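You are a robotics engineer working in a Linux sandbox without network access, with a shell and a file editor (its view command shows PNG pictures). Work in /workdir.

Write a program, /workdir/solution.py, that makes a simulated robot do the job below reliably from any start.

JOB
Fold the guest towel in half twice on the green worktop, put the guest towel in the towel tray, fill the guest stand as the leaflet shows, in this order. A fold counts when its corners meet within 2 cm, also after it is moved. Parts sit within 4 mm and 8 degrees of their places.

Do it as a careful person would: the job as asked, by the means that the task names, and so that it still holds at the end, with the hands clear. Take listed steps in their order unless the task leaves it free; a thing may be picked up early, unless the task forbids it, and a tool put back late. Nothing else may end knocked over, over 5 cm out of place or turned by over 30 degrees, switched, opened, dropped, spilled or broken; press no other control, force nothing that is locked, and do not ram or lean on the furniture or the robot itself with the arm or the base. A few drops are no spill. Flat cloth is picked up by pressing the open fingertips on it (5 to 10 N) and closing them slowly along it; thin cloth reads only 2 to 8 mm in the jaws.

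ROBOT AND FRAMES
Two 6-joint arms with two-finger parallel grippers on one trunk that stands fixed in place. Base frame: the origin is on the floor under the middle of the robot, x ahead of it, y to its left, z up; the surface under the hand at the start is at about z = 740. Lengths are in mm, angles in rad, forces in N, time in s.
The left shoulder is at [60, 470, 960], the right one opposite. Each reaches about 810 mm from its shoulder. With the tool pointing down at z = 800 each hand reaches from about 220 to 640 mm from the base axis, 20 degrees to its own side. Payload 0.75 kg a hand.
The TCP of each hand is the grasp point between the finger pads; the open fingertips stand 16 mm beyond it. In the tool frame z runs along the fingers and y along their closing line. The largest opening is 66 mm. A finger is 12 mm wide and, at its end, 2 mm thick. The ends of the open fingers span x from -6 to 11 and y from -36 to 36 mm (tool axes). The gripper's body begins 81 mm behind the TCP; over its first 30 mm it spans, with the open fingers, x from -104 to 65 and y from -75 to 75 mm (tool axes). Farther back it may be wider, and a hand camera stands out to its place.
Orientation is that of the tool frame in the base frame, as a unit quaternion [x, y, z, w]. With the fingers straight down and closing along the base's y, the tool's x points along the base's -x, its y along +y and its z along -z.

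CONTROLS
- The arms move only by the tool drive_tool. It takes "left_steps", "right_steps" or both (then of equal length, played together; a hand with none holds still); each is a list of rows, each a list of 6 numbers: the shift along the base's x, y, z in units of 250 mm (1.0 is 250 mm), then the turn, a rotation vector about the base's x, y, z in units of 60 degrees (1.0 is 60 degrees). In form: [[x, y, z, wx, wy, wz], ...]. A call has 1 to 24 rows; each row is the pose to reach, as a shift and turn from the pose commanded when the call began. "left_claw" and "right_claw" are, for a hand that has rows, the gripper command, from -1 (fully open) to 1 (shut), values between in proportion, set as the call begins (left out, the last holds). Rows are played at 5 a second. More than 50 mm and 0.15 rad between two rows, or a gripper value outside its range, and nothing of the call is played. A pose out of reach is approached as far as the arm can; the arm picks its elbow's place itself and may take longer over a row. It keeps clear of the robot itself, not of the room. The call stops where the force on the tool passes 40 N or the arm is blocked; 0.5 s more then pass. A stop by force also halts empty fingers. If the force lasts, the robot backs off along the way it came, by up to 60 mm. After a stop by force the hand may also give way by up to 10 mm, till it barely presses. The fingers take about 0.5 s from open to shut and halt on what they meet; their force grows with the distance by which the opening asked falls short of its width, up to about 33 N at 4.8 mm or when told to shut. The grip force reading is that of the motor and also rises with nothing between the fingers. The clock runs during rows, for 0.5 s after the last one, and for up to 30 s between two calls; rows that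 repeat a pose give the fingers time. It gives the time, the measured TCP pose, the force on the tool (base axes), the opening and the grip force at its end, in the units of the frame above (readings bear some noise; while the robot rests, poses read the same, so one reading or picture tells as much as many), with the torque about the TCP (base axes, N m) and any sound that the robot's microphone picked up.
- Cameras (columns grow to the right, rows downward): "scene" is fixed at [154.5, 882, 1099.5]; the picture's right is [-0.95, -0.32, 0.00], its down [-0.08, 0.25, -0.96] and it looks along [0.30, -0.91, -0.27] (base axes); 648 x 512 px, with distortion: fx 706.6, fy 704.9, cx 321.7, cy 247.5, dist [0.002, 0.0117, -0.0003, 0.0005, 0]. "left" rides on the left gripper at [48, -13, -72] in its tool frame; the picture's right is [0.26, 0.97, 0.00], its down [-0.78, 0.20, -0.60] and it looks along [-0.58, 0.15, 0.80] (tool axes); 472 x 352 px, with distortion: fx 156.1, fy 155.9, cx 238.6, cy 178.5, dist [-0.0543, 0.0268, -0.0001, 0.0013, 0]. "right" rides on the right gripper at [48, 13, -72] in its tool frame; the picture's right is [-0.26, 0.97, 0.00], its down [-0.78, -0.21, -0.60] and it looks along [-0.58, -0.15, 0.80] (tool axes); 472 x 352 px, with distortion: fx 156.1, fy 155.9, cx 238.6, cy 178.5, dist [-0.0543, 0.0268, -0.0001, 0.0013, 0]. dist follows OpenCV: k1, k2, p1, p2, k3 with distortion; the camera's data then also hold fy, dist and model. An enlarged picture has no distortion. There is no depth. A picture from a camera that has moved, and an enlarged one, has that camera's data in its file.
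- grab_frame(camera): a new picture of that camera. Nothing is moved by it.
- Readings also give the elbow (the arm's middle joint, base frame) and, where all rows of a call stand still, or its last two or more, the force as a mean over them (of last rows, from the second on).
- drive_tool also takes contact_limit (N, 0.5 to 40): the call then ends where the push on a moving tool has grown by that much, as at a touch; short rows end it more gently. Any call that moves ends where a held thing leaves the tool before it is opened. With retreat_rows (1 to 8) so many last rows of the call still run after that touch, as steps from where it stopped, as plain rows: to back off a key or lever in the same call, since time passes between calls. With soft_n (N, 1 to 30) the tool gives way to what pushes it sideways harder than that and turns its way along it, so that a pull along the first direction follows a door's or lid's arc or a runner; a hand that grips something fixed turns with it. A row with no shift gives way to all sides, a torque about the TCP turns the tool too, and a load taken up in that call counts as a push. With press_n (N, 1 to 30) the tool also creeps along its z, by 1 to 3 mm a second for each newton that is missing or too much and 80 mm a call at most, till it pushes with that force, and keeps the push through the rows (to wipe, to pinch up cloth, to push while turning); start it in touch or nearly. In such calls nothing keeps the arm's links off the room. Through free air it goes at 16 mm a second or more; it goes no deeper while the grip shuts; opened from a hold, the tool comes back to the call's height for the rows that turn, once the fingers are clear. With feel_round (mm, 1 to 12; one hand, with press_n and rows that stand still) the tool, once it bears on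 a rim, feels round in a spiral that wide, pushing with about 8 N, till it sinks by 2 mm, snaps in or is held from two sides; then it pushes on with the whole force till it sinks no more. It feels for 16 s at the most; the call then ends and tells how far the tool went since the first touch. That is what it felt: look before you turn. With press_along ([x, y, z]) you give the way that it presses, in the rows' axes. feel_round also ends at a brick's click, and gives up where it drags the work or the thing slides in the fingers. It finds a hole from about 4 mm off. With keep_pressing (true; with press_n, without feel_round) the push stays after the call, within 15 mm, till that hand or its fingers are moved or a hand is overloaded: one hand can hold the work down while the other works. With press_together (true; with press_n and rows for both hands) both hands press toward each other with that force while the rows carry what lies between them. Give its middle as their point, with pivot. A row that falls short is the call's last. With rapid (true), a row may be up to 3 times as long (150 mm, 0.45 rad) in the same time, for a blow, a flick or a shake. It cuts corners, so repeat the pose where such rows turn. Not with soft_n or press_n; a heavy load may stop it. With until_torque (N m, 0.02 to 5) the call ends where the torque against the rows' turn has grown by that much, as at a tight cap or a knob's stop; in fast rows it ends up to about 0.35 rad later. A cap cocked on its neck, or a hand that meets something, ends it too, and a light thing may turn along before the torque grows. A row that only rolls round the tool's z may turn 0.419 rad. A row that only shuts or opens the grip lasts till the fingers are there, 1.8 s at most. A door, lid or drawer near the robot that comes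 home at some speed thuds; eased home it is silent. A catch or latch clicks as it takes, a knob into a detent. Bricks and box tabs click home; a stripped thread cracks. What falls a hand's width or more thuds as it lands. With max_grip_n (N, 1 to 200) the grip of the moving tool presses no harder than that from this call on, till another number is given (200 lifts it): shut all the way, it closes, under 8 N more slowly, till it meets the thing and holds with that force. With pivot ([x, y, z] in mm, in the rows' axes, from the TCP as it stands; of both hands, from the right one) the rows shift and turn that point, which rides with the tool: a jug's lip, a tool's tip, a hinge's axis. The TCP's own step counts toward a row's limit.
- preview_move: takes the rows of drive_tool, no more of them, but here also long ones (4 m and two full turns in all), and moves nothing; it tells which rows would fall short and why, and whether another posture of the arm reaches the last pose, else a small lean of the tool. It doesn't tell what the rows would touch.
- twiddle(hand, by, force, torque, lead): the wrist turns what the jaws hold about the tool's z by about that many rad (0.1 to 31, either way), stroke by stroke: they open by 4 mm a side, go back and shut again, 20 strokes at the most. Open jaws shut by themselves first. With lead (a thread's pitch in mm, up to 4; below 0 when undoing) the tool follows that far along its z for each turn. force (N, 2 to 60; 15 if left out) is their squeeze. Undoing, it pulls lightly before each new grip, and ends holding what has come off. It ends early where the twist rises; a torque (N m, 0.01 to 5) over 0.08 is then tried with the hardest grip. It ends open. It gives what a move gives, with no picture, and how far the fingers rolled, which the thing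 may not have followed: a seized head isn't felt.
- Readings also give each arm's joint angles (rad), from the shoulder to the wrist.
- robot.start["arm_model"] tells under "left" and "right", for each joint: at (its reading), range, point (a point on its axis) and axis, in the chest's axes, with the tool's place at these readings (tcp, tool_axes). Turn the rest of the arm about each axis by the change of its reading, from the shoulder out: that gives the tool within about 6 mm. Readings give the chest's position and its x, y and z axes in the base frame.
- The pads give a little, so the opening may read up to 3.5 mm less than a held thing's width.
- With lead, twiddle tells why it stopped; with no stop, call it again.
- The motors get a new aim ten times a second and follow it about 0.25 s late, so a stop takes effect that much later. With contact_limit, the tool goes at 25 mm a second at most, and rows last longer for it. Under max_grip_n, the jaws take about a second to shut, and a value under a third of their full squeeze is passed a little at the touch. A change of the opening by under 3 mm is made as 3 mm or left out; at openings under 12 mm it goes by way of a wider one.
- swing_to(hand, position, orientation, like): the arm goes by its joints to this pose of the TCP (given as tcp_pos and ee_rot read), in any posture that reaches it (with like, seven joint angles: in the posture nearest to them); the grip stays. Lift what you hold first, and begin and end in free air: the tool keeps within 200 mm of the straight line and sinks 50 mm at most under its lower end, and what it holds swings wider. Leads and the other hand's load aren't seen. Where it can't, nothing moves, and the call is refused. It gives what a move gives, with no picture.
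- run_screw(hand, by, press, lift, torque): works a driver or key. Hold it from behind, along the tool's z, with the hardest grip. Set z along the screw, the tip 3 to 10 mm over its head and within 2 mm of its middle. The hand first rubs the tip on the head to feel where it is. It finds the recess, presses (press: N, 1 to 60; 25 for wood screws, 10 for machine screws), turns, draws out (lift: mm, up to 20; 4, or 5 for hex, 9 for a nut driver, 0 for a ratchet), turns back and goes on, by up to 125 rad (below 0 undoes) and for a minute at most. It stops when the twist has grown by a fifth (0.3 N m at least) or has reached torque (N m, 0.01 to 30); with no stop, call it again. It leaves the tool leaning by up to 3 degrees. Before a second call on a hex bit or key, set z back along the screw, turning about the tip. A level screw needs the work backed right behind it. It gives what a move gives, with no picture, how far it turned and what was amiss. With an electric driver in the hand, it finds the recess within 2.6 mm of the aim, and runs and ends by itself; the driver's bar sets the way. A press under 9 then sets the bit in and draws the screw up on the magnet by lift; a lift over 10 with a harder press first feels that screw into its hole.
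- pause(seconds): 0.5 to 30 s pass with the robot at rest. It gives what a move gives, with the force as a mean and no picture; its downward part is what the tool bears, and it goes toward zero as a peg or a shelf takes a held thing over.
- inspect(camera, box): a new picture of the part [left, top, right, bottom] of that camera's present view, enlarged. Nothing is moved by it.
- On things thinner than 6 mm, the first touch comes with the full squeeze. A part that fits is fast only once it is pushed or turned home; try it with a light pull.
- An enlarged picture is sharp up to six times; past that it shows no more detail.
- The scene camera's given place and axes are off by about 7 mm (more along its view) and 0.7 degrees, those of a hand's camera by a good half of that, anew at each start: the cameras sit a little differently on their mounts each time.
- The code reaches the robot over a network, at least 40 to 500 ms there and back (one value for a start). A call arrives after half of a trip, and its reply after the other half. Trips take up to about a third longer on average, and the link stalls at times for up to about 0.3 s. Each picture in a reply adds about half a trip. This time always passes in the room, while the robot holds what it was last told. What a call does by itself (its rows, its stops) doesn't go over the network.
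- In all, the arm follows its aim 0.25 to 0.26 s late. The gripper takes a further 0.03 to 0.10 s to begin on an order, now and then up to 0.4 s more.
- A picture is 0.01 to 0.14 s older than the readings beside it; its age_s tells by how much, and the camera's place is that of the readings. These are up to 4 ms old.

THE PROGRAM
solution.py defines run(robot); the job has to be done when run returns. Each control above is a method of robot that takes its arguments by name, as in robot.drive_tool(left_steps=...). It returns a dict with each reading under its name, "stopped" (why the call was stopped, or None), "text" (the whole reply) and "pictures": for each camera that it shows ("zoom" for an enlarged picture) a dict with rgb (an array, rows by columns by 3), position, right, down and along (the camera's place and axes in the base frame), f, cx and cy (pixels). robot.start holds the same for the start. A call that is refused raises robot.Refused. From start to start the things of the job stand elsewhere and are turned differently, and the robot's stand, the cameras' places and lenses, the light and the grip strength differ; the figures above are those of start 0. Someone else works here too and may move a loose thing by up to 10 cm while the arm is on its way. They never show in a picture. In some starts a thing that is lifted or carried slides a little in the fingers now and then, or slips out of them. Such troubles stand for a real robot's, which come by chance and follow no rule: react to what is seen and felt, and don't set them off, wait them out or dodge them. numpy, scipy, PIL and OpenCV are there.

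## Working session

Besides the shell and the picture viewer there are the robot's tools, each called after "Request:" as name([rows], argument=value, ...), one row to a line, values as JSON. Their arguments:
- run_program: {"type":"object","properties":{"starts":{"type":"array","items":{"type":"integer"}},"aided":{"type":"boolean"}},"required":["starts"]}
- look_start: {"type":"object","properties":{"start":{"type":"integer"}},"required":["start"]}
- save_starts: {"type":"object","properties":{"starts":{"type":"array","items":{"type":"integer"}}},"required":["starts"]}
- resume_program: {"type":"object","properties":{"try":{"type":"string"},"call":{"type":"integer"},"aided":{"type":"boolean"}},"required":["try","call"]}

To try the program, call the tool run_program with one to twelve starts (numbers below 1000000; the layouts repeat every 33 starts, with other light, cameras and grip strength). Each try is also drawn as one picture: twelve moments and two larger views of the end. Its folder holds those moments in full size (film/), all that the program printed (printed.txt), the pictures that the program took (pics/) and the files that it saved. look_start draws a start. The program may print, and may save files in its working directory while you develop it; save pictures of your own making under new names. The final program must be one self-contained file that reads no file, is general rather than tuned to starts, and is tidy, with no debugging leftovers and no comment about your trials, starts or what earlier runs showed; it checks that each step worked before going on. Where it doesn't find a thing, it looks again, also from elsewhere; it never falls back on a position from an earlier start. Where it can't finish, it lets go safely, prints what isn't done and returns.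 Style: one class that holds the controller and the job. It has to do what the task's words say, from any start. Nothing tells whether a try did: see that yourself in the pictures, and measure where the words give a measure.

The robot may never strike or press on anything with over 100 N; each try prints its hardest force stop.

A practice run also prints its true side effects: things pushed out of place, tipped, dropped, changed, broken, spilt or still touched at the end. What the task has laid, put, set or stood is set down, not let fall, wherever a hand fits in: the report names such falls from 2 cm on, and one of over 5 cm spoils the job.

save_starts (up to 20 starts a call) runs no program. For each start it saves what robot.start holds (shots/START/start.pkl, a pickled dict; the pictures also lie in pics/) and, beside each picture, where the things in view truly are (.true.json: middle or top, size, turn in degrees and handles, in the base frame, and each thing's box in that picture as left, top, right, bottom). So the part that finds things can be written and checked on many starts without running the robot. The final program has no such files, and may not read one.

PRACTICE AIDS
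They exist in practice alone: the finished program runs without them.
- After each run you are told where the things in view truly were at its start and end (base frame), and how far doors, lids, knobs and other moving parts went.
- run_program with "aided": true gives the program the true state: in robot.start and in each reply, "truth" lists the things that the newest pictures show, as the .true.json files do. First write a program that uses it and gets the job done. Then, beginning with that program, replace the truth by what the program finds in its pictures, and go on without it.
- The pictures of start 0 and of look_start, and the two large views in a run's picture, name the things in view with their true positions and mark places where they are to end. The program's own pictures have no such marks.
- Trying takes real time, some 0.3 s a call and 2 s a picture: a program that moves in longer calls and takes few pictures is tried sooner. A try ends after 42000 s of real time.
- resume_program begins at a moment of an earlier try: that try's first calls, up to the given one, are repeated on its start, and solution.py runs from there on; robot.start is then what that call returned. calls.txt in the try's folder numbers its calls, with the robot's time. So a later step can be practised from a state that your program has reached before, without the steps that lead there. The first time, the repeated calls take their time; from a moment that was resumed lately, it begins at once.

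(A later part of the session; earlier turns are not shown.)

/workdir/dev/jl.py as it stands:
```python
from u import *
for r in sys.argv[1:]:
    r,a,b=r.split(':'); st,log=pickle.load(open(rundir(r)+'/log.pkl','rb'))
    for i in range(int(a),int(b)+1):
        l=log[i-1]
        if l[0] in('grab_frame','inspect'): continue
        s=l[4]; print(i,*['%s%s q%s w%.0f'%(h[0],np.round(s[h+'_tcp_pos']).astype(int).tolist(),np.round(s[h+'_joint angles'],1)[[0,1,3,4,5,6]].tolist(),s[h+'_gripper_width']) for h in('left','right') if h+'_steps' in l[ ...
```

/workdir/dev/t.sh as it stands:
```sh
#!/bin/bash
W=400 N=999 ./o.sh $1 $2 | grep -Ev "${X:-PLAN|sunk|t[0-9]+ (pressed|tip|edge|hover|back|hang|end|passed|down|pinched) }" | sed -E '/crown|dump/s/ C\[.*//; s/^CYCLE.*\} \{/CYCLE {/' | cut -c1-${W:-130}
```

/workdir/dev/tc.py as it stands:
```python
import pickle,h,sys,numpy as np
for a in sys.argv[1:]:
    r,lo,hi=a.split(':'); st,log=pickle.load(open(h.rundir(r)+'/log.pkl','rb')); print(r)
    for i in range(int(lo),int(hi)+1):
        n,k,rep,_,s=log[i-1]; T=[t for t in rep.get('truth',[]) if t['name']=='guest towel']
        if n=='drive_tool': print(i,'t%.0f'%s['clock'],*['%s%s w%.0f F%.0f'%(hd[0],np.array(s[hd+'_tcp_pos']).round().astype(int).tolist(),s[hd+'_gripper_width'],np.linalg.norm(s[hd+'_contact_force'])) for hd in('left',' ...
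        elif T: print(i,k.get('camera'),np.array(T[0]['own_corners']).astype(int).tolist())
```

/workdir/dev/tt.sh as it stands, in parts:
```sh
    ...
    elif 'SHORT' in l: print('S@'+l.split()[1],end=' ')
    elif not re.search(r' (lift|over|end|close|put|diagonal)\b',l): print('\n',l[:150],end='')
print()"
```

Request:
run_program(starts=[52,54,57,59,62,65], aided=true)

```text
start 52: the program ran to its end; ended at 1021 s after 727 calls; force stops 0; side effects: none; picture: runs/067_start52/film.png
truly, at the start (base frame, mm): guest towel middle [454.0, -265.0, 764.0], its own corners [[374.0, -274.0, 743.0], [462.0, -324.0, 743.0], [597.0, -309.0, 743.0], [380.0, -255.0, 794.0]], 22% lying open; green worktop top [582.0, -181.0, 740.0], turned -91.0 degrees; towel tray top [430.0, -609.0, 744.0], turned -65.0 degrees; cotton pot middle [328.0, 240.0, 761.0], turned -129.0 degrees; guest tumbler middle [281.0, -13.0, 776.0], turned 155.0 degrees; wrapped guest soap middle [405.0, -41.0, 754.0], turned -149.0 degrees; blue miniature middle [545.0, 343.0, 777.0], turned -140.0 degrees; yellow miniature middle [432.0, 352.0, 777.0], turned 82.0 degrees; red miniature middle [466.0, 29.0, 777.0], turned -9.0 degrees; purple miniature middle [400.0, 225.0, 777.0], turned -31.0 degrees; pot lid middle [363.0, 147.0, 747.0], turned 172.0 degrees; tumbler cover middle [509.0, -51.0, 747.0], turned -125.0 degrees; guest stand middle [527.0, 165.0, 751.0], turned -91.0 degrees; leaflet middle [724.0, 5.0, 873.0], turned -85.0 degrees
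truly, at the end (base frame, mm): guest towel middle [432.0, -598.0, 757.0], its own corners [[360.0, -684.0, 747.0], [371.0, -692.0, 765.0], [373.0, -701.0, 755.0], [371.0, -690.0, 751.0]], 27% lying open; green worktop top [582.0, -181.0, 740.0], turned -91.0 degrees; towel tray top [430.0, -609.0, 744.0], turned -65.0 degrees; cotton pot middle [328.0, 240.0, 761.0], turned -129.0 degrees; guest tumbler middle [351.0, 344.0, 776.0], turned -162.0 degrees; wrapped guest soap middle [626.0, 326.0, 754.0], turned -91.0 degrees; blue miniature middle [545.0, 343.0, 777.0], turned -140.0 degrees; yellow miniature middle [432.0, 352.0, 777.0], turned 82.0 degrees; purple miniature middle [400.0, 225.0, 777.0], turned -31.0 degrees; pot lid middle [303.0, 154.0, 747.0], turned 176.0 degrees; tumbler cover middle [351.0, 439.0, 747.0], turned -90.0 degrees; towel tray middle [430.0, -609.0, 752.0], turned -65.0 degrees; guest stand middle [527.0, 165.0, 751.0], turned -91.0 degrees

start 54: the program ran to its end; ended at 757 s after 495 calls; force stops 0; side effects: none; picture: runs/067_start54/film.png
truly, at the start (base frame, mm): guest towel middle [515.0, -156.0, 763.0], its own corners [[428.0, -161.0, 743.0], [521.0, -216.0, 743.0], [655.0, -197.0, 743.0], [439.0, -146.0, 794.0]], 23% lying open; green worktop top [636.0, -122.0, 740.0], turned -84.0 degrees; towel tray top [535.0, -450.0, 744.0], turned -95.0 degrees; cotton pot middle [395.0, 297.0, 761.0], turned 123.0 degrees; guest tumbler middle [475.0, 426.0, 776.0], turned -58.0 degrees; wrapped guest soap middle [372.0, -82.0, 754.0], turned 73.0 degrees; blue miniature middle [517.0, 60.0, 777.0], turned -42.0 degrees; yellow miniature middle [262.0, 292.0, 777.0], turned 66.0 degrees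; red miniature middle [457.0, 32.0, 777.0], turned 169.0 degrees; purple miniature middle [333.0, 371.0, 777.0], turned -130.0 degrees; pot lid middle [348.0, 124.0, 747.0], turned -101.0 degrees; tumbler cover middle [334.0, 5.0, 747.0], turned -52.0 degrees; guest stand middle [539.0, 215.0, 751.0], turned -84.0 degrees
truly, at the end (base frame, mm): guest towel middle [397.0, -219.0, 754.0], its own corners [[523.0, -331.0, 743.0], [278.0, -206.0, 743.0], [342.0, -93.0, 766.0], [476.0, -328.0, 792.0]], 30% lying open; green worktop top [636.0, -122.0, 740.0], turned -84.0 degrees; towel tray top [535.0, -450.0, 744.0], turned -95.0 degrees; cotton pot middle [395.0, 297.0, 761.0], turned 123.0 degrees; guest tumbler middle [475.0, 426.0, 776.0], turned -58.0 degrees; wrapped guest soap middle [598.0, 494.0, 754.0], turned -84.0 degrees; blue miniature middle [343.0, 205.0, 777.0], turned -43.0 degrees; yellow miniature middle [262.0, 292.0, 777.0], turned 66.0 degrees; red miniature middle [408.0, 221.0, 777.0], turned 135.0 degrees; purple miniature middle [333.0, 371.0, 777.0], turned -130.0 degrees; pot lid middle [566.0, 396.0, 747.0], turned -37.0 degrees; tumbler cover middle [373.0, 440.0, 747.0], turned -55.0 degrees; towel tray middle [535.0, -450.0, 752.0], turned -95.0 degrees; guest stand middle [539.0, 215.0, 751.0], turned -84.0 degrees

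start 57: the program ran to its end; ended at 861 s after 606 calls; force stops 0; side effects: none; picture: runs/067_start57/film.png
truly, at the start (base frame, mm): guest towel middle [485.0, -196.0, 763.0], its own corners [[396.0, -185.0, 743.0], [477.0, -260.0, 743.0], [606.0, -278.0, 743.0], [408.0, -168.0, 787.0]], 24% lying open; green worktop top [614.0, -71.0, 740.0], turned -89.0 degrees; towel tray top [487.0, -430.0, 744.0], turned -108.0 degrees; cotton pot middle [429.0, 185.0, 761.0], turned -58.0 degrees; guest tumbler middle [313.0, 355.0, 776.0], turned 119.0 degrees; wrapped guest soap middle [433.0, 299.0, 754.0], turned -14.0 degrees; blue miniature middle [538.0, 77.0, 777.0], turned -161.0 degrees; yellow miniature middle [528.0, 11.0, 777.0], turned -47.0 degrees; red miniature middle [625.0, 33.0, 777.0], turned -96.0 degrees; purple miniature middle [375.0, -71.0, 777.0], turned 162.0 degrees; pot lid middle [397.0, 422.0, 747.0], turned 167.0 degrees; tumbler cover middle [416.0, 25.0, 747.0], turned -124.0 degrees; guest stand middle [549.0, 273.0, 751.0], turned -89.0 degrees; towel tray middle [487.0, -430.0, 752.0], turned -108.0 degrees
truly, at the end (base frame, mm): guest towel middle [481.0, -429.0, 756.0], its own corners [[365.0, -452.0, 758.0], [371.0, -456.0, 752.0], [369.0, -451.0, 747.0], [369.0, -439.0, 767.0]], 27% lying open; green worktop top [614.0, -71.0, 740.0], turned -89.0 degrees; towel tray top [487.0, -430.0, 744.0], turned -108.0 degrees; cotton pot middle [339.0, 488.0, 761.0], turned -10.0 degrees; guest tumbler middle [313.0, 355.0, 776.0], turned 119.0 degrees; wrapped guest soap middle [433.0, 299.0, 754.0], turned -14.0 degrees; blue miniature middle [335.0, 278.0, 777.0], turned -157.0 degrees;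 yellow miniature middle [644.0, 420.0, 777.0], turned -8.0 degrees; red miniature middle [581.0, 438.0, 777.0], turned -108.0 degrees; purple miniature middle [352.0, 200.0, 777.0], turned 179.0 degrees; pot lid middle [397.0, 422.0, 747.0], turned 167.0 degrees; tumbler cover middle [500.0, 456.0, 747.0], turned -74.0 degrees; towel tray middle [487.0, -430.0, 752.0], turned -108.0 degrees; guest stand middle [549.0, 273.0, 751.0], turned -89.0 degrees

start 59: the program ran to its end; ended at 695 s after 509 calls; force stops 0; side effects: none; picture: runs/067_start59/film.png
truly, at the start (base frame, mm): guest towel middle [439.0, -75.0, 763.0], its own corners [[365.0, -78.0, 743.0], [445.0, -143.0, 743.0], [572.0, -131.0, 743.0], [358.0, -71.0, 789.0]], 24% lying open; green worktop top [619.0, -27.0, 740.0], turned -90.0 degrees; cotton pot middle [380.0, 329.0, 761.0], turned 121.0 degrees; guest tumbler middle [321.0, 441.0, 776.0], turned 13.0 degrees; wrapped guest soap middle [306.0, 126.0, 754.0], turned 5.0 degrees; blue miniature middle [459.0, 252.0, 777.0], turned 17.0 degrees; yellow miniature middle [471.0, 111.0, 777.0], turned -98.0 degrees; red miniature middle [568.0, 473.0, 777.0], turned -111.0 degrees; purple miniature middle [635.0, 154.0, 777.0], turned 58.0 degrees; pot lid middle [579.0, 43.0, 747.0], turned -33.0 degrees; tumbler cover middle [392.0, 126.0, 747.0], turned -57.0 degrees; guest stand middle [559.0, 318.0, 751.0], turned -90.0 degrees
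truly, at the end (base frame, mm): guest towel middle [532.0, -447.0, 756.0], its own corners [[423.0, -452.0, 747.0], [423.0, -461.0, 772.0], [415.0, -462.0, 756.0], [416.0, -463.0, 751.0]], 27% lying open; green worktop top [619.0, -27.0, 740.0], turned -90.0 degrees; towel tray top [525.0, -449.0, 744.0], turned -115.0 degrees; cotton pot middle [380.0, 329.0, 761.0], turned 121.0 degrees; guest tumbler middle [321.0, 441.0, 776.0], turned 13.0 degrees; wrapped guest soap middle [441.0, 463.0, 754.0], turned 90.0 degrees; blue miniature middle [459.0, 252.0, 777.0], turned 17.0 degrees; yellow miniature middle [327.0, 207.0, 777.0], turned -101.0 degrees; red miniature middle [568.0, 473.0, 777.0], turned -111.0 degrees; purple miniature middle [635.0, 154.0, 777.0], turned 58.0 degrees; pot lid middle [411.0, 188.0, 747.0], turned 70.0 degrees; tumbler cover middle [298.0, 286.0, 747.0], turned -37.0 degrees; towel tray middle [525.0, -449.0, 752.0], turned -115.0 degrees; guest stand middle [559.0, 318.0, 751.0], turned -90.0 degrees

start 62: the program ran to its end; ended at 890 s after 597 calls; force stops 1, the hardest at 40 N; side effects: none; picture: runs/067_start62/film.png
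truly, at the start (base frame, mm): guest towel middle [435.0, -201.0, 761.0], its own corners [[358.0, -230.0, 743.0], [459.0, -257.0, 743.0], [567.0, -238.0, 743.0], [358.0, -196.0, 786.0]], 24% lying open; green worktop top [600.0, -108.0, 740.0], turned -91.0 degrees; cotton pot middle [295.0, 392.0, 761.0], turned -30.0 degrees; guest tumbler middle [384.0, 263.0, 776.0], turned -97.0 degrees; wrapped guest soap middle [409.0, -27.0, 754.0], turned 85.0 degrees; blue miniature middle [406.0, 198.0, 777.0], turned -130.0 degrees; yellow miniature middle [419.0, 119.0, 777.0], turned 56.0 degrees; red miniature middle [349.0, 188.0, 777.0], turned -101.0 degrees; purple miniature middle [517.0, -25.0, 777.0], turned 80.0 degrees; pot lid middle [488.0, 78.0, 747.0], turned -115.0 degrees; tumbler cover middle [304.0, 95.0, 747.0], turned 169.0 degrees; towel tray middle [535.0, -520.0, 752.0], turned -92.0 degrees; guest stand middle [546.0, 239.0, 751.0], turned -91.0 degrees
truly, at the end (base frame, mm): guest towel middle [541.0, -509.0, 756.0], its own corners [[440.0, -572.0, 757.0], [447.0, -574.0, 751.0], [441.0, -560.0, 747.0], [443.0, -568.0, 766.0]], 26% lying open; green worktop top [600.0, -108.0, 740.0], turned -91.0 degrees; towel tray top [535.0, -520.0, 744.0], turned -92.0 degrees; cotton pot middle [295.0, 392.0, 761.0], turned -30.0 degrees; guest tumbler middle [384.0, 263.0, 776.0], turned -97.0 degrees; wrapped guest soap middle [377.0, 428.0, 754.0], turned 88.0 degrees; blue miniature middle [406.0, 198.0, 777.0], turned -130.0 degrees; yellow miniature middle [344.0, 332.0, 777.0], turned 6.0 degrees; red miniature middle [349.0, 188.0, 777.0], turned -101.0 degrees; purple miniature middle [426.0, 333.0, 777.0], turned 62.0 degrees; pot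 lid middle [568.0, 413.0, 747.0], turned -32.0 degrees; tumbler cover middle [473.0, 412.0, 747.0], turned 173.0 degrees; towel tray middle [535.0, -520.0, 752.0], turned -92.0 degrees; guest stand middle [546.0, 239.0, 751.0], turned -91.0 degrees

start 65: the program ran to its end; ended at 789 s after 446 calls; force stops 0; side effects: none; picture: runs/067_start65/film.png
truly, at the start (base frame, mm): guest towel middle [529.0, -160.0, 764.0], its own corners [[440.0, -163.0, 743.0], [534.0, -222.0, 743.0], [674.0, -202.0, 743.0], [451.0, -142.0, 794.0]], 23% lying open; green worktop top [634.0, -107.0, 740.0], turned -89.0 degrees; towel tray top [502.0, -429.0, 744.0], turned -60.0 degrees; cotton pot middle [374.0, 179.0, 761.0], turned 121.0 degrees; guest tumbler middle [450.0, -9.0, 776.0], turned 143.0 degrees; wrapped guest soap middle [546.0, 30.0, 754.0], turned -15.0 degrees; blue miniature middle [572.0, -35.0, 777.0], turned -107.0 degrees; yellow miniature middle [454.0, 87.0, 777.0], turned 80.0 degrees; red miniature middle [458.0, 253.0, 777.0], turned -4.0 degrees; purple miniature middle [307.0, 343.0, 777.0], turned -116.0 degrees; pot lid middle [348.0, -124.0, 747.0], turned -163.0 degrees; tumbler cover middle [350.0, 16.0, 747.0], turned -103.0 degrees; guest stand middle [567.0, 237.0, 751.0], turned -89.0 degrees
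truly, at the end (base frame, mm): guest towel middle [511.0, -32.0, 760.0], its own corners [[480.0, -108.0, 749.0], [407.0, -112.0, 751.0], [463.0, -48.0, 743.0], [505.0, -40.0, 760.0]], 26% lying open; green worktop top [634.0, -107.0, 740.0], turned -89.0 degrees; towel tray top [502.0, -429.0, 744.0], turned -60.0 degrees; cotton pot middle [305.0, 188.0, 761.0], turned 126.0 degrees; guest tumbler middle [402.0, 315.0, 776.0], turned 158.0 degrees; wrapped guest soap middle [593.0, 406.0, 754.0], turned -89.0 degrees; blue miniature middle [418.0, 395.0, 777.0], turned -143.0 degrees; yellow miniature middle [355.0, 249.0, 777.0], turned 99.0 degrees; red miniature middle [458.0, 253.0, 777.0], turned -4.0 degrees; purple miniature middle [307.0, 343.0, 777.0], turned -116.0 degrees; pot lid middle [417.0, 185.0, 747.0], turned -58.0 degrees; tumbler cover middle [322.0, 426.0, 747.0], turned -112.0 degrees; towel tray middle [502.0, -429.0, 752.0], turned -60.0 degrees; guest stand middle [567.0, 237.0, 751.0], turned -89.0 degrees
```

```bash
cd /workdir/dev; ./tt.sh 67 | grep -v '^ *PLAN\|sunk' | cut -c1-250; python3 fs.py 67; grep -h "jut\|NO CORNER" ../runs/067*/out.txt | cut -d' ' -f1,3,4 | tr '\n' ' '
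```

```text
067_start52
 Trying again: the tumbler cover wasn't where it had been
  409 410 cr@181 [329] 329 358 417 cr@255 [374] 435 cr@292 [227] dump@314 
 349 t495 jut [-2.2,-5.7,0] C[[-74,-128,3],[-66,151,3],[-74,137,7],[-76,-136,9]]sh@353 [203,293] e16 
 386 t534 jut [-0.13,-0.35,0] C[[-54,41,3],[-46,37,23],[-62,34,14],[-54,30,8]]sh@390 [209,140] e16 st@419 [203,146] e16 
  !444 the fingers don't get hold of the towel 
  199 204 266 442 cr@563 [341] 426 cr@600 [194, 347] dump@623 
 657 t923 jut [-1.6,0.48,0] C[[-79,-121,3],[-69,157,3],[-76,148,7],[-78,-125,9]]sh@661 [201,302] e11 
 694 t966 jut [2.1,-7.4,0] C[[-60,49,3],[-53,42,24],[-67,39,14],[-61,45,9]]sh@698 [211,143] e14 st@726 [206,148] e21 
067_start54
  411x 401 421 cr@194 [336, 461] 439 cr@231 [204, 353] S@242 S@243 S@244 !245 a pose is out of reach !257 a pose is out of reach 
  360 427x 416 cr@356 [] cr@359 [330] 451 cr@396 [380] 443 cr@432 [341, 194] !455 a pose is out of reach !467 a pose is out of reach 
067_start57
  415 428 cr@187 [193, 377] S@203 dump@209 
 242 t350 jut [-1.9,-5.7,0] C[[-84,152,3],[-90,-126,3],[-88,-137,10],[-85,138,11]]sh@246 [201,305] e14 
 279 t392 jut [1.8,2.6,0] C[[-75,9,25],[-72,4,3],[-70,-6,10],[-75,-4,15]]sh@283 [209,140] e15 st@310 [205,144] e11 
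  !335 the fingers don't get hold of the towel 
  217x 179 350x 343 310 431 cr@480 [232, 337] dump@504 
 537 t761 jut [-2.1,0.41,0] C[[-72,140,9],[-83,-132,9],[-85,-131,3],[-73,148,3]]sh@541 [199,293] e8 STOP@553slipr 
 574 t807 jut [4.1,1.3,0] C[[-56,-6,14],[-51,-9,9],[-52,-7,3],[-54,8,24]]sh@578 [207,136] e17 st@605 [204,145] e17 
067_start59
  422 423 cr@152 [201, 351] dump@176 
 211 t288 jut [-0.01,-0.68,0] C[[-81,144,3],[-82,-136,3],[-74,-142,11],[-84,135,9]]sh@215 [203,307] e10 
 249 t327 jut [3.3,0.52,0] C[[-65,23,23],[-72,14,3],[-72,11,9],[-71,8,14]]sh@253 [207,140] e16 st@281 [202,143] e14 
  !306 the fingers don't get hold of the towel 
  197 425 cr@381 [356, 198] dump@405 
 439 t599 jut [-0.58,-5.4,0] C[[-74,-135,3],[-71,146,3],[-75,135,8],[-74,-142,8]]sh@443 [203,294] e11 
 477 t642 jut [0.94,1.4,0] C[[-68,12,3],[-60,9,30],[-73,5,14],[-69,2,8]]sh@481 [210,136] e13 st@508 [205,145] e13 
067_start62
 Trying again: the soap has been moved
  379 429 cr@186 [211, 359] dump@209 
 244 t357 jut [-0.78,-2.8,0] C[[-80,154,3],[-89,-124,3],[-89,-131,8],[-83,144,9]]sh@248 [202,294] e10 
 281 t404 jut [2.4,0.93,0] C[[-66,18,23],[-69,12,3],[-70,5,8],[-70,8,14]]sh@285 [209,140] e13 st@313 [200,142] e13 
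  !338 the fingers don't get hold of the towel 
  197 STOP@385 row 19 (left hand): the force on the tool passed its limit   
  429 456x 438 cr@470 [208, 328] dump@492 
 527 t787 jut [-1.4,-8,0] C[[-75,143,12],[-83,-133,8],[-85,-122,3],[-74,156,3]]sh@531 [200,288] e13 
 565 t835 jut [-0.52,2.3,0] C[[-74,16,14],[-68,14,8],[-71,25,3],[-66,19,22]]sh@569 [208,142] e11 st@596 [204,145] e15 
067_start65
  410 420 cr@217 [333, 190] S@233 dump@239 
 272 t480 jut [-1,-7.1,0] C[[-94,137,3],[-82,-140,3],[-76,-151,10],[-95,121,17]]sh@276 [203,296] e16 STOP@288slipl 
 310 t534 jut [2.3,-1.4,0] C[[-63,-2,26],[-65,-2,3],[-62,-10,8],[-67,-13,14]]sh@314 [207,144] e11 st@342 [203,148] e13 
  193 156 280 !428 the towel slipped out 
| sh:390 [209,140] [[2,-11],[-7,-8],[9,-3]] z20 | st:419 [203,146] [[15,6],[14,2],[10,7]] z20 | sh:698 [211,143] [[0,-4],[-5,-11],[8,-6]] z21 | st:726 [206,148] [[10,8],[20,5],[11,7]] z18
| sh:283 [209,140] [[3,-10],[-2,-8],[-4,4]] z22 | st:310 [205,144] [[7,0],[5,4],[-4,3]] z18 | sh:578 [207,136] [[1,-2],[-4,0],[-4,15]] z21 | st:605 [204,145] [[4,3],[2,-4],[-10,-5]] z20
| sh:253 [207,140] [[0,-3],[1,-6],[7,9]] z20 | st:281 [202,143] [[3,1],[6,1],[-8,3]] z18 | sh:481 [210,136] [[0,-10],[-4,-8],[8,-2]] z27 | st:508 [205,145] [[13,-1],[13,-2],[8,4]] z25
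| sh:285 [209,140] [[0,-7],[0,-4],[2,6]] z20 | st:313 [200,142] [[9,1],[7,1],[-5,3]] z19 | sh:569 [208,142] [[5,-10],[-2,-9],[6,-5]] z19 | st:596 [204,145] [[13,8],[11,0],[8,3]] z19
| sh:314 [207,144] [[3,-8],[-2,-11],[2,0]] z23 | st:342 [203,148] [[6,1],[12,2],[-1,3]] z22
fold1 nan nan
fold2 [[1.6, -7.2, 5.6], [-2.7, -7.2, 11.1], [3.7, 2.1, 21.4]] [[1.7, 3.2, 0.7], [2.4, 3.4, 0.3], [4.7, 6.6, 2.3]]
349 jut [-2.2,-5.7,0] 353 sheet {mid=[450,-119,740] 386 jut [-0.13,-0.35,0] 657 jut [-1.6,0.48,0] 661 sheet {mid=[446,-117,740] 694 jut [2.1,-7.4,0] 242 jut [-1.9,-5.7,0] 246 sheet {mid=[467,-63,740] 279 jut [1.8,2.6,0] 537 jut [-2.1,0.41,0] 541 sheet {mid=[476,-59,740] 574 jut [4.1,1.3,0] 211 jut [-0.01,-0.68,0] 215 sheet {mid=[501,-53,740] 249 jut [3.3,0.52,0] 439 jut [-0.58,-5.4,0] 443 sheet {mid=[504,-42,740] 477 jut [0.94,1.4,0] 244 jut [-0.78,-2.8,0] 248 sheet {mid=[452,-87,740] 281 jut [2.4,0.93,0] 527 jut [-1.4,-8.0,0] 531 sheet {mid=[452,-80,740] 565 jut [-0.52,2.3,0] 272 jut [-1,-7.1,0] 276 sheet {mid=[469,-89,740] 310 jut [2.3,-1.4,0] 
numpy/_core/fromnumeric.py:3860: RuntimeWarning: Mean of empty slice.
  return _methods._mean(a, axis=axis, dtype=dtype,
numpy/_core/_methods.py:144: RuntimeWarning: invalid value encountered in scalar divide
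  ret = ret.dtype.type(ret / rcount)
numpy/_core/_methods.py:222: RuntimeWarning: Degrees of freedom <= 0 for slice
  ret = _var(a, axis=axis, dtype=dtype, out=out, ddof=ddof,
numpy/_core/_methods.py:180: RuntimeWarning: invalid value encountered in divide
  arrmean = um.true_divide(arrmean, div, out=arrmean,
numpy/_core/_methods.py:214: RuntimeWarning: invalid value encountered in scalar divide
  ret = ret.dtype.type(ret / rcount)
```

```bash
cd /workdir/dev; sed -i 's/(lift|over|end|close|put|diagonal)/(lift|over|end|close|put|diagonal|jut)/' tt.sh; sed -i 's/\.\*way=(\\S+) siz=/.*way=(\\S+).* siz=/' fs.py; grep "SHORT\|CYCLE" ../runs/067_start54/out.txt | cut -c1-140; python3 jl.py 67_54:239:257 67_54:452:455 | cut -c1-200; python3 tc.py 67_62:380:386 | cut -c1-120; python3 jl.py 67_62:384:385 | cut -c1-200
```

```text
CYCLE {} {mid=[476,-92,740] way=0.9 mer=20 roo=32}
  SHORT 242 ['l(row 13: joint 6 at its end ; short by 16.0 mm and 0.14 rad)']
  SHORT 243 ['l(row 1: joint 6 at its end ; short by 10.0 mm and 0.07 rad)']
  SHORT 244 ['l(row 1: joint 6 at its end ; short by 21.0 mm and 0.122 rad)']
  SHORT 245 ['l(row 1: joint 6 at its end ; short by 20.0 mm and 0.122 rad)']
  SHORT 246 ['l(row 2: joint 6 at its end ; short by 14.0 mm and 0.035 rad)']
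  SHORT 247 ['l(row 2: joint 6 at its end ; short by 19.0 mm and 0.052 rad)']
CYCLE {} {mid=[476,-92,740] way=0.9 mer=20 roo=32}
241 l[395, -36, 1051] q[0.9, 0.5, 1.0, 0.3, 1.0, 1.4] w2 r[476, -190, 995] q[0.4, 0.6, 1.0, 0.5, 1.7, -2.0] w4  
242 l[385, -90, 1216] q[1.1, 0.3, 1.2, -0.4, 0.3, 3.0] w2 r[493, -213, 1092] q[0.3, 0.6, 0.7, 0.8, 1.9, -2.1] w4  ['(row 13: joint 6 at its end (1 is at the shoulder); short by 16.0 mm and 0.14 rad)']
243 l[384, -90, 1219] q[1.1, 0.3, 1.2, -0.4, 0.3, 3.0] w2 r[492, -213, 1093] q[0.3, 0.6, 0.7, 0.8, 1.9, -2.1] w4  ['(row 1: joint 6 at its end (1 is at the shoulder); short by 10.0 mm and 0.07 rad)']
244 l[384, -90, 1219] q[1.1, 0.3, 1.2, -0.4, 0.3, 3.0] w2 r[491, -212, 1090] q[0.3, 0.6, 0.7, 0.8, 1.9, -2.1] w4  ['(row 1: joint 6 at its end (1 is at the shoulder); short by 21.0 mm and 0.122 rad)']
245 l[384, -90, 1221] q[1.1, 0.3, 1.2, -0.4, 0.3, 3.1] w2 r[489, -213, 1094] q[0.3, 0.6, 0.7, 0.8, 1.9, -2.1] w4  ['(row 1: joint 6 at its end (1 is at the shoulder); short by 20.0 mm and 0.122 rad)']
246 l[386, -91, 1183] q[1.1, 0.3, 1.2, -0.3, 0.3, 3.1] w2 r[484, -214, 1070] q[0.3, 0.5, 0.9, 0.7, 1.8, -2.2] w4  ['(row 2: joint 6 at its end (1 is at the shoulder); short by 14.0 mm and 0.035 rad)']
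247 l[387, -91, 1149] q[1.1, 0.4, 1.2, -0.3, 0.4, 3.1] w2 r[486, -214, 1053] q[0.3, 0.6, 0.9, 0.7, 1.8, -2.2] w4  ['(row 2: joint 6 at its end (1 is at the shoulder); short by 19.0 mm and 0.052 rad)']
248 l[387, -91, 1128] q[1.1, 0.4, 1.2, -0.3, 0.4, 3.1] w2 r[490, -212, 1018] q[0.3, 0.6, 1.0, 0.6, 1.7, -2.2] w4  ['(row 1: joint 6 at its end (1 is at the shoulder); short by 23.0 mm and 0.052 rad)']
249 l[386, -90, 1105] q[1.1, 0.4, 1.2, -0.3, 0.4, 3.1] w2 r[489, -211, 1005] q[0.3, 0.6, 1.0, 0.6, 1.7, -2.2] w4  ['(row 1: joint 6 at its end (1 is at the shoulder); short by 25.0 mm and 0.07 rad)']
250 l[384, -90, 1081] q[1.1, 0.4, 1.2, -0.2, 0.4, 3.1] w2 r[489, -212, 997] q[0.3, 0.6, 1.1, 0.6, 1.6, -2.2] w4  ['(row 2: joint 6 at its end (1 is at the shoulder); short by 25.0 mm and 0.07 rad)']
251 l[382, -89, 1054] q[1.1, 0.4, 1.2, -0.2, 0.5, 3.1] w2 r[487, -212, 983] q[0.3, 0.6, 1.1, 0.6, 1.6, -2.2] w4  ['(row 2: joint 6 at its end (1 is at the shoulder); short by 25.0 mm and 0.07 rad)']
252 l[382, -88, 1041] q[1.1, 0.5, 1.2, -0.2, 0.5, 3.1] w2 r[488, -211, 958] q[0.3, 0.6, 1.1, 0.5, 1.6, -2.2] w4  ['(row 1: joint 6 at its end (1 is at the shoulder); short by 29.0 mm and 0.087 rad)']
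253 l[382, -88, 1025] q[1.1, 0.5, 1.2, -0.2, 0.5, 3.1] w2 r[489, -212, 946] q[0.3, 0.6, 1.1, 0.5, 1.6, -2.2] w4  ['(row 1: joint 6 at its end (1 is at the shoulder); short by 9.0 mm and 0.035 rad)']
254 l[383, -88, 1005] q[1.1, 0.5, 1.2, -0.1, 0.6, 3.1] w2 r[489, -212, 932] q[0.3, 0.6, 1.1, 0.5, 1.5, -2.2] w4  ['(row 1: joint 6 at its end (1 is at the shoulder); short by 10.0 mm and 0.035 rad)']
255 l[382, -88, 984] q[1.1, 0.6, 1.2, -0.1, 0.6, 3.1] w2 r[488, -212, 917] q[0.4, 0.7, 1.2, 0.5, 1.5, -2.2] w4  ['(row 1: joint 6 at its end (1 is at the shoulder); short by 12.0 mm and 0.035 rad)']
256 l[381, -88, 962] q[1.1, 0.6, 1.2, -0.1, 0.6, 3.1] w2 r[487, -212, 901] q[0.4, 0.7, 1.2, 0.5, 1.5, -2.2] w4  ['(row 1: joint 6 at its end (1 is at the shoulder); short by 12.0 mm and 0.035 rad)']
257 l[381, -88, 961] q[1.1, 0.6, 1.2, -0.1, 0.7, 3.1] w66 r[487, -212, 897] q[0.4, 0.7, 1.2, 0.5, 1.5, -2.2] w66  
452 l[335, -128, 1167] q[1.2, 0.4, 1.1, -0.3, 0.5, 3.1] w0 r[463, -303, 1182] q[0.2, 0.3, 0.8, 0.4, 1.9, -2.1] w4  ['(row 1: joint 6 at its end (1 is at the shoulder); short by 25.0 mm and 0.052 rad)'
453 l[330, -132, 1162] q[1.2, 0.4, 1.1, -0.3, 0.5, 3.1] w0 r[460, -307, 1187] q[0.2, 0.3, 0.8, 0.3, 1.9, -2.1] w4  ['(row 1: joint 6 at its end (1 is at the shoulder); short by 21.0 mm and 0.035 rad)'
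454 l[326, -135, 1158] q[1.2, 0.4, 1.0, -0.2, 0.5, 3.1] w0 r[462, -309, 1183] q[0.2, 0.3, 0.8, 0.3, 1.9, -2.1] w4  ['(row 1: joint 6 at its end (1 is at the shoulder); short by 18.0 mm and 0.035 rad)'
455 l[321, -138, 1152] q[1.2, 0.4, 1.0, -0.2, 0.5, 3.1] w0 r[462, -311, 1184] q[0.2, 0.3, 0.8, 0.3, 1.9, -2.1] w4  ['(row 1: joint 6 at its end (1 is at the shoulder); short by 37.0 mm and 0.07 rad)']
67_62
380 t560 l[374, -82, 1000] w66 F8 r[381, -74, 1194] w10 F18
381 t563 l[374, -82, 1000] w7 F2 r[381, -74, 1194] w10 F18
382 scene [[412, -149, 1046], [434, -125, 1011], [440, -125, 1036], [439, -132, 1049]]
383 left [[412, -148, 1046], [434, -125, 1011], [440, -125, 1036], [439, -132, 1049]]
384 right [[413, -148, 1046], [434, -125, 1011], [440, -123, 1035], [439, -130, 1049]]
385 t568 l[396, 60, 1365] w6 F8 r[382, -50, 1280] w10 F24
386 t573 l[387, 70, 880] w5 F14 r[373, -60, 869] w10 F6
385 l[396, 60, 1365] q[0.8, 0.1, 0.8, 0.3, 1.0, -0.3] w6 r[382, -50, 1280] q[0.8, 0.2, 0.9, 0.5, 1.2, -0.5] w10 row 19 (left hand): the force on the tool passed  
```

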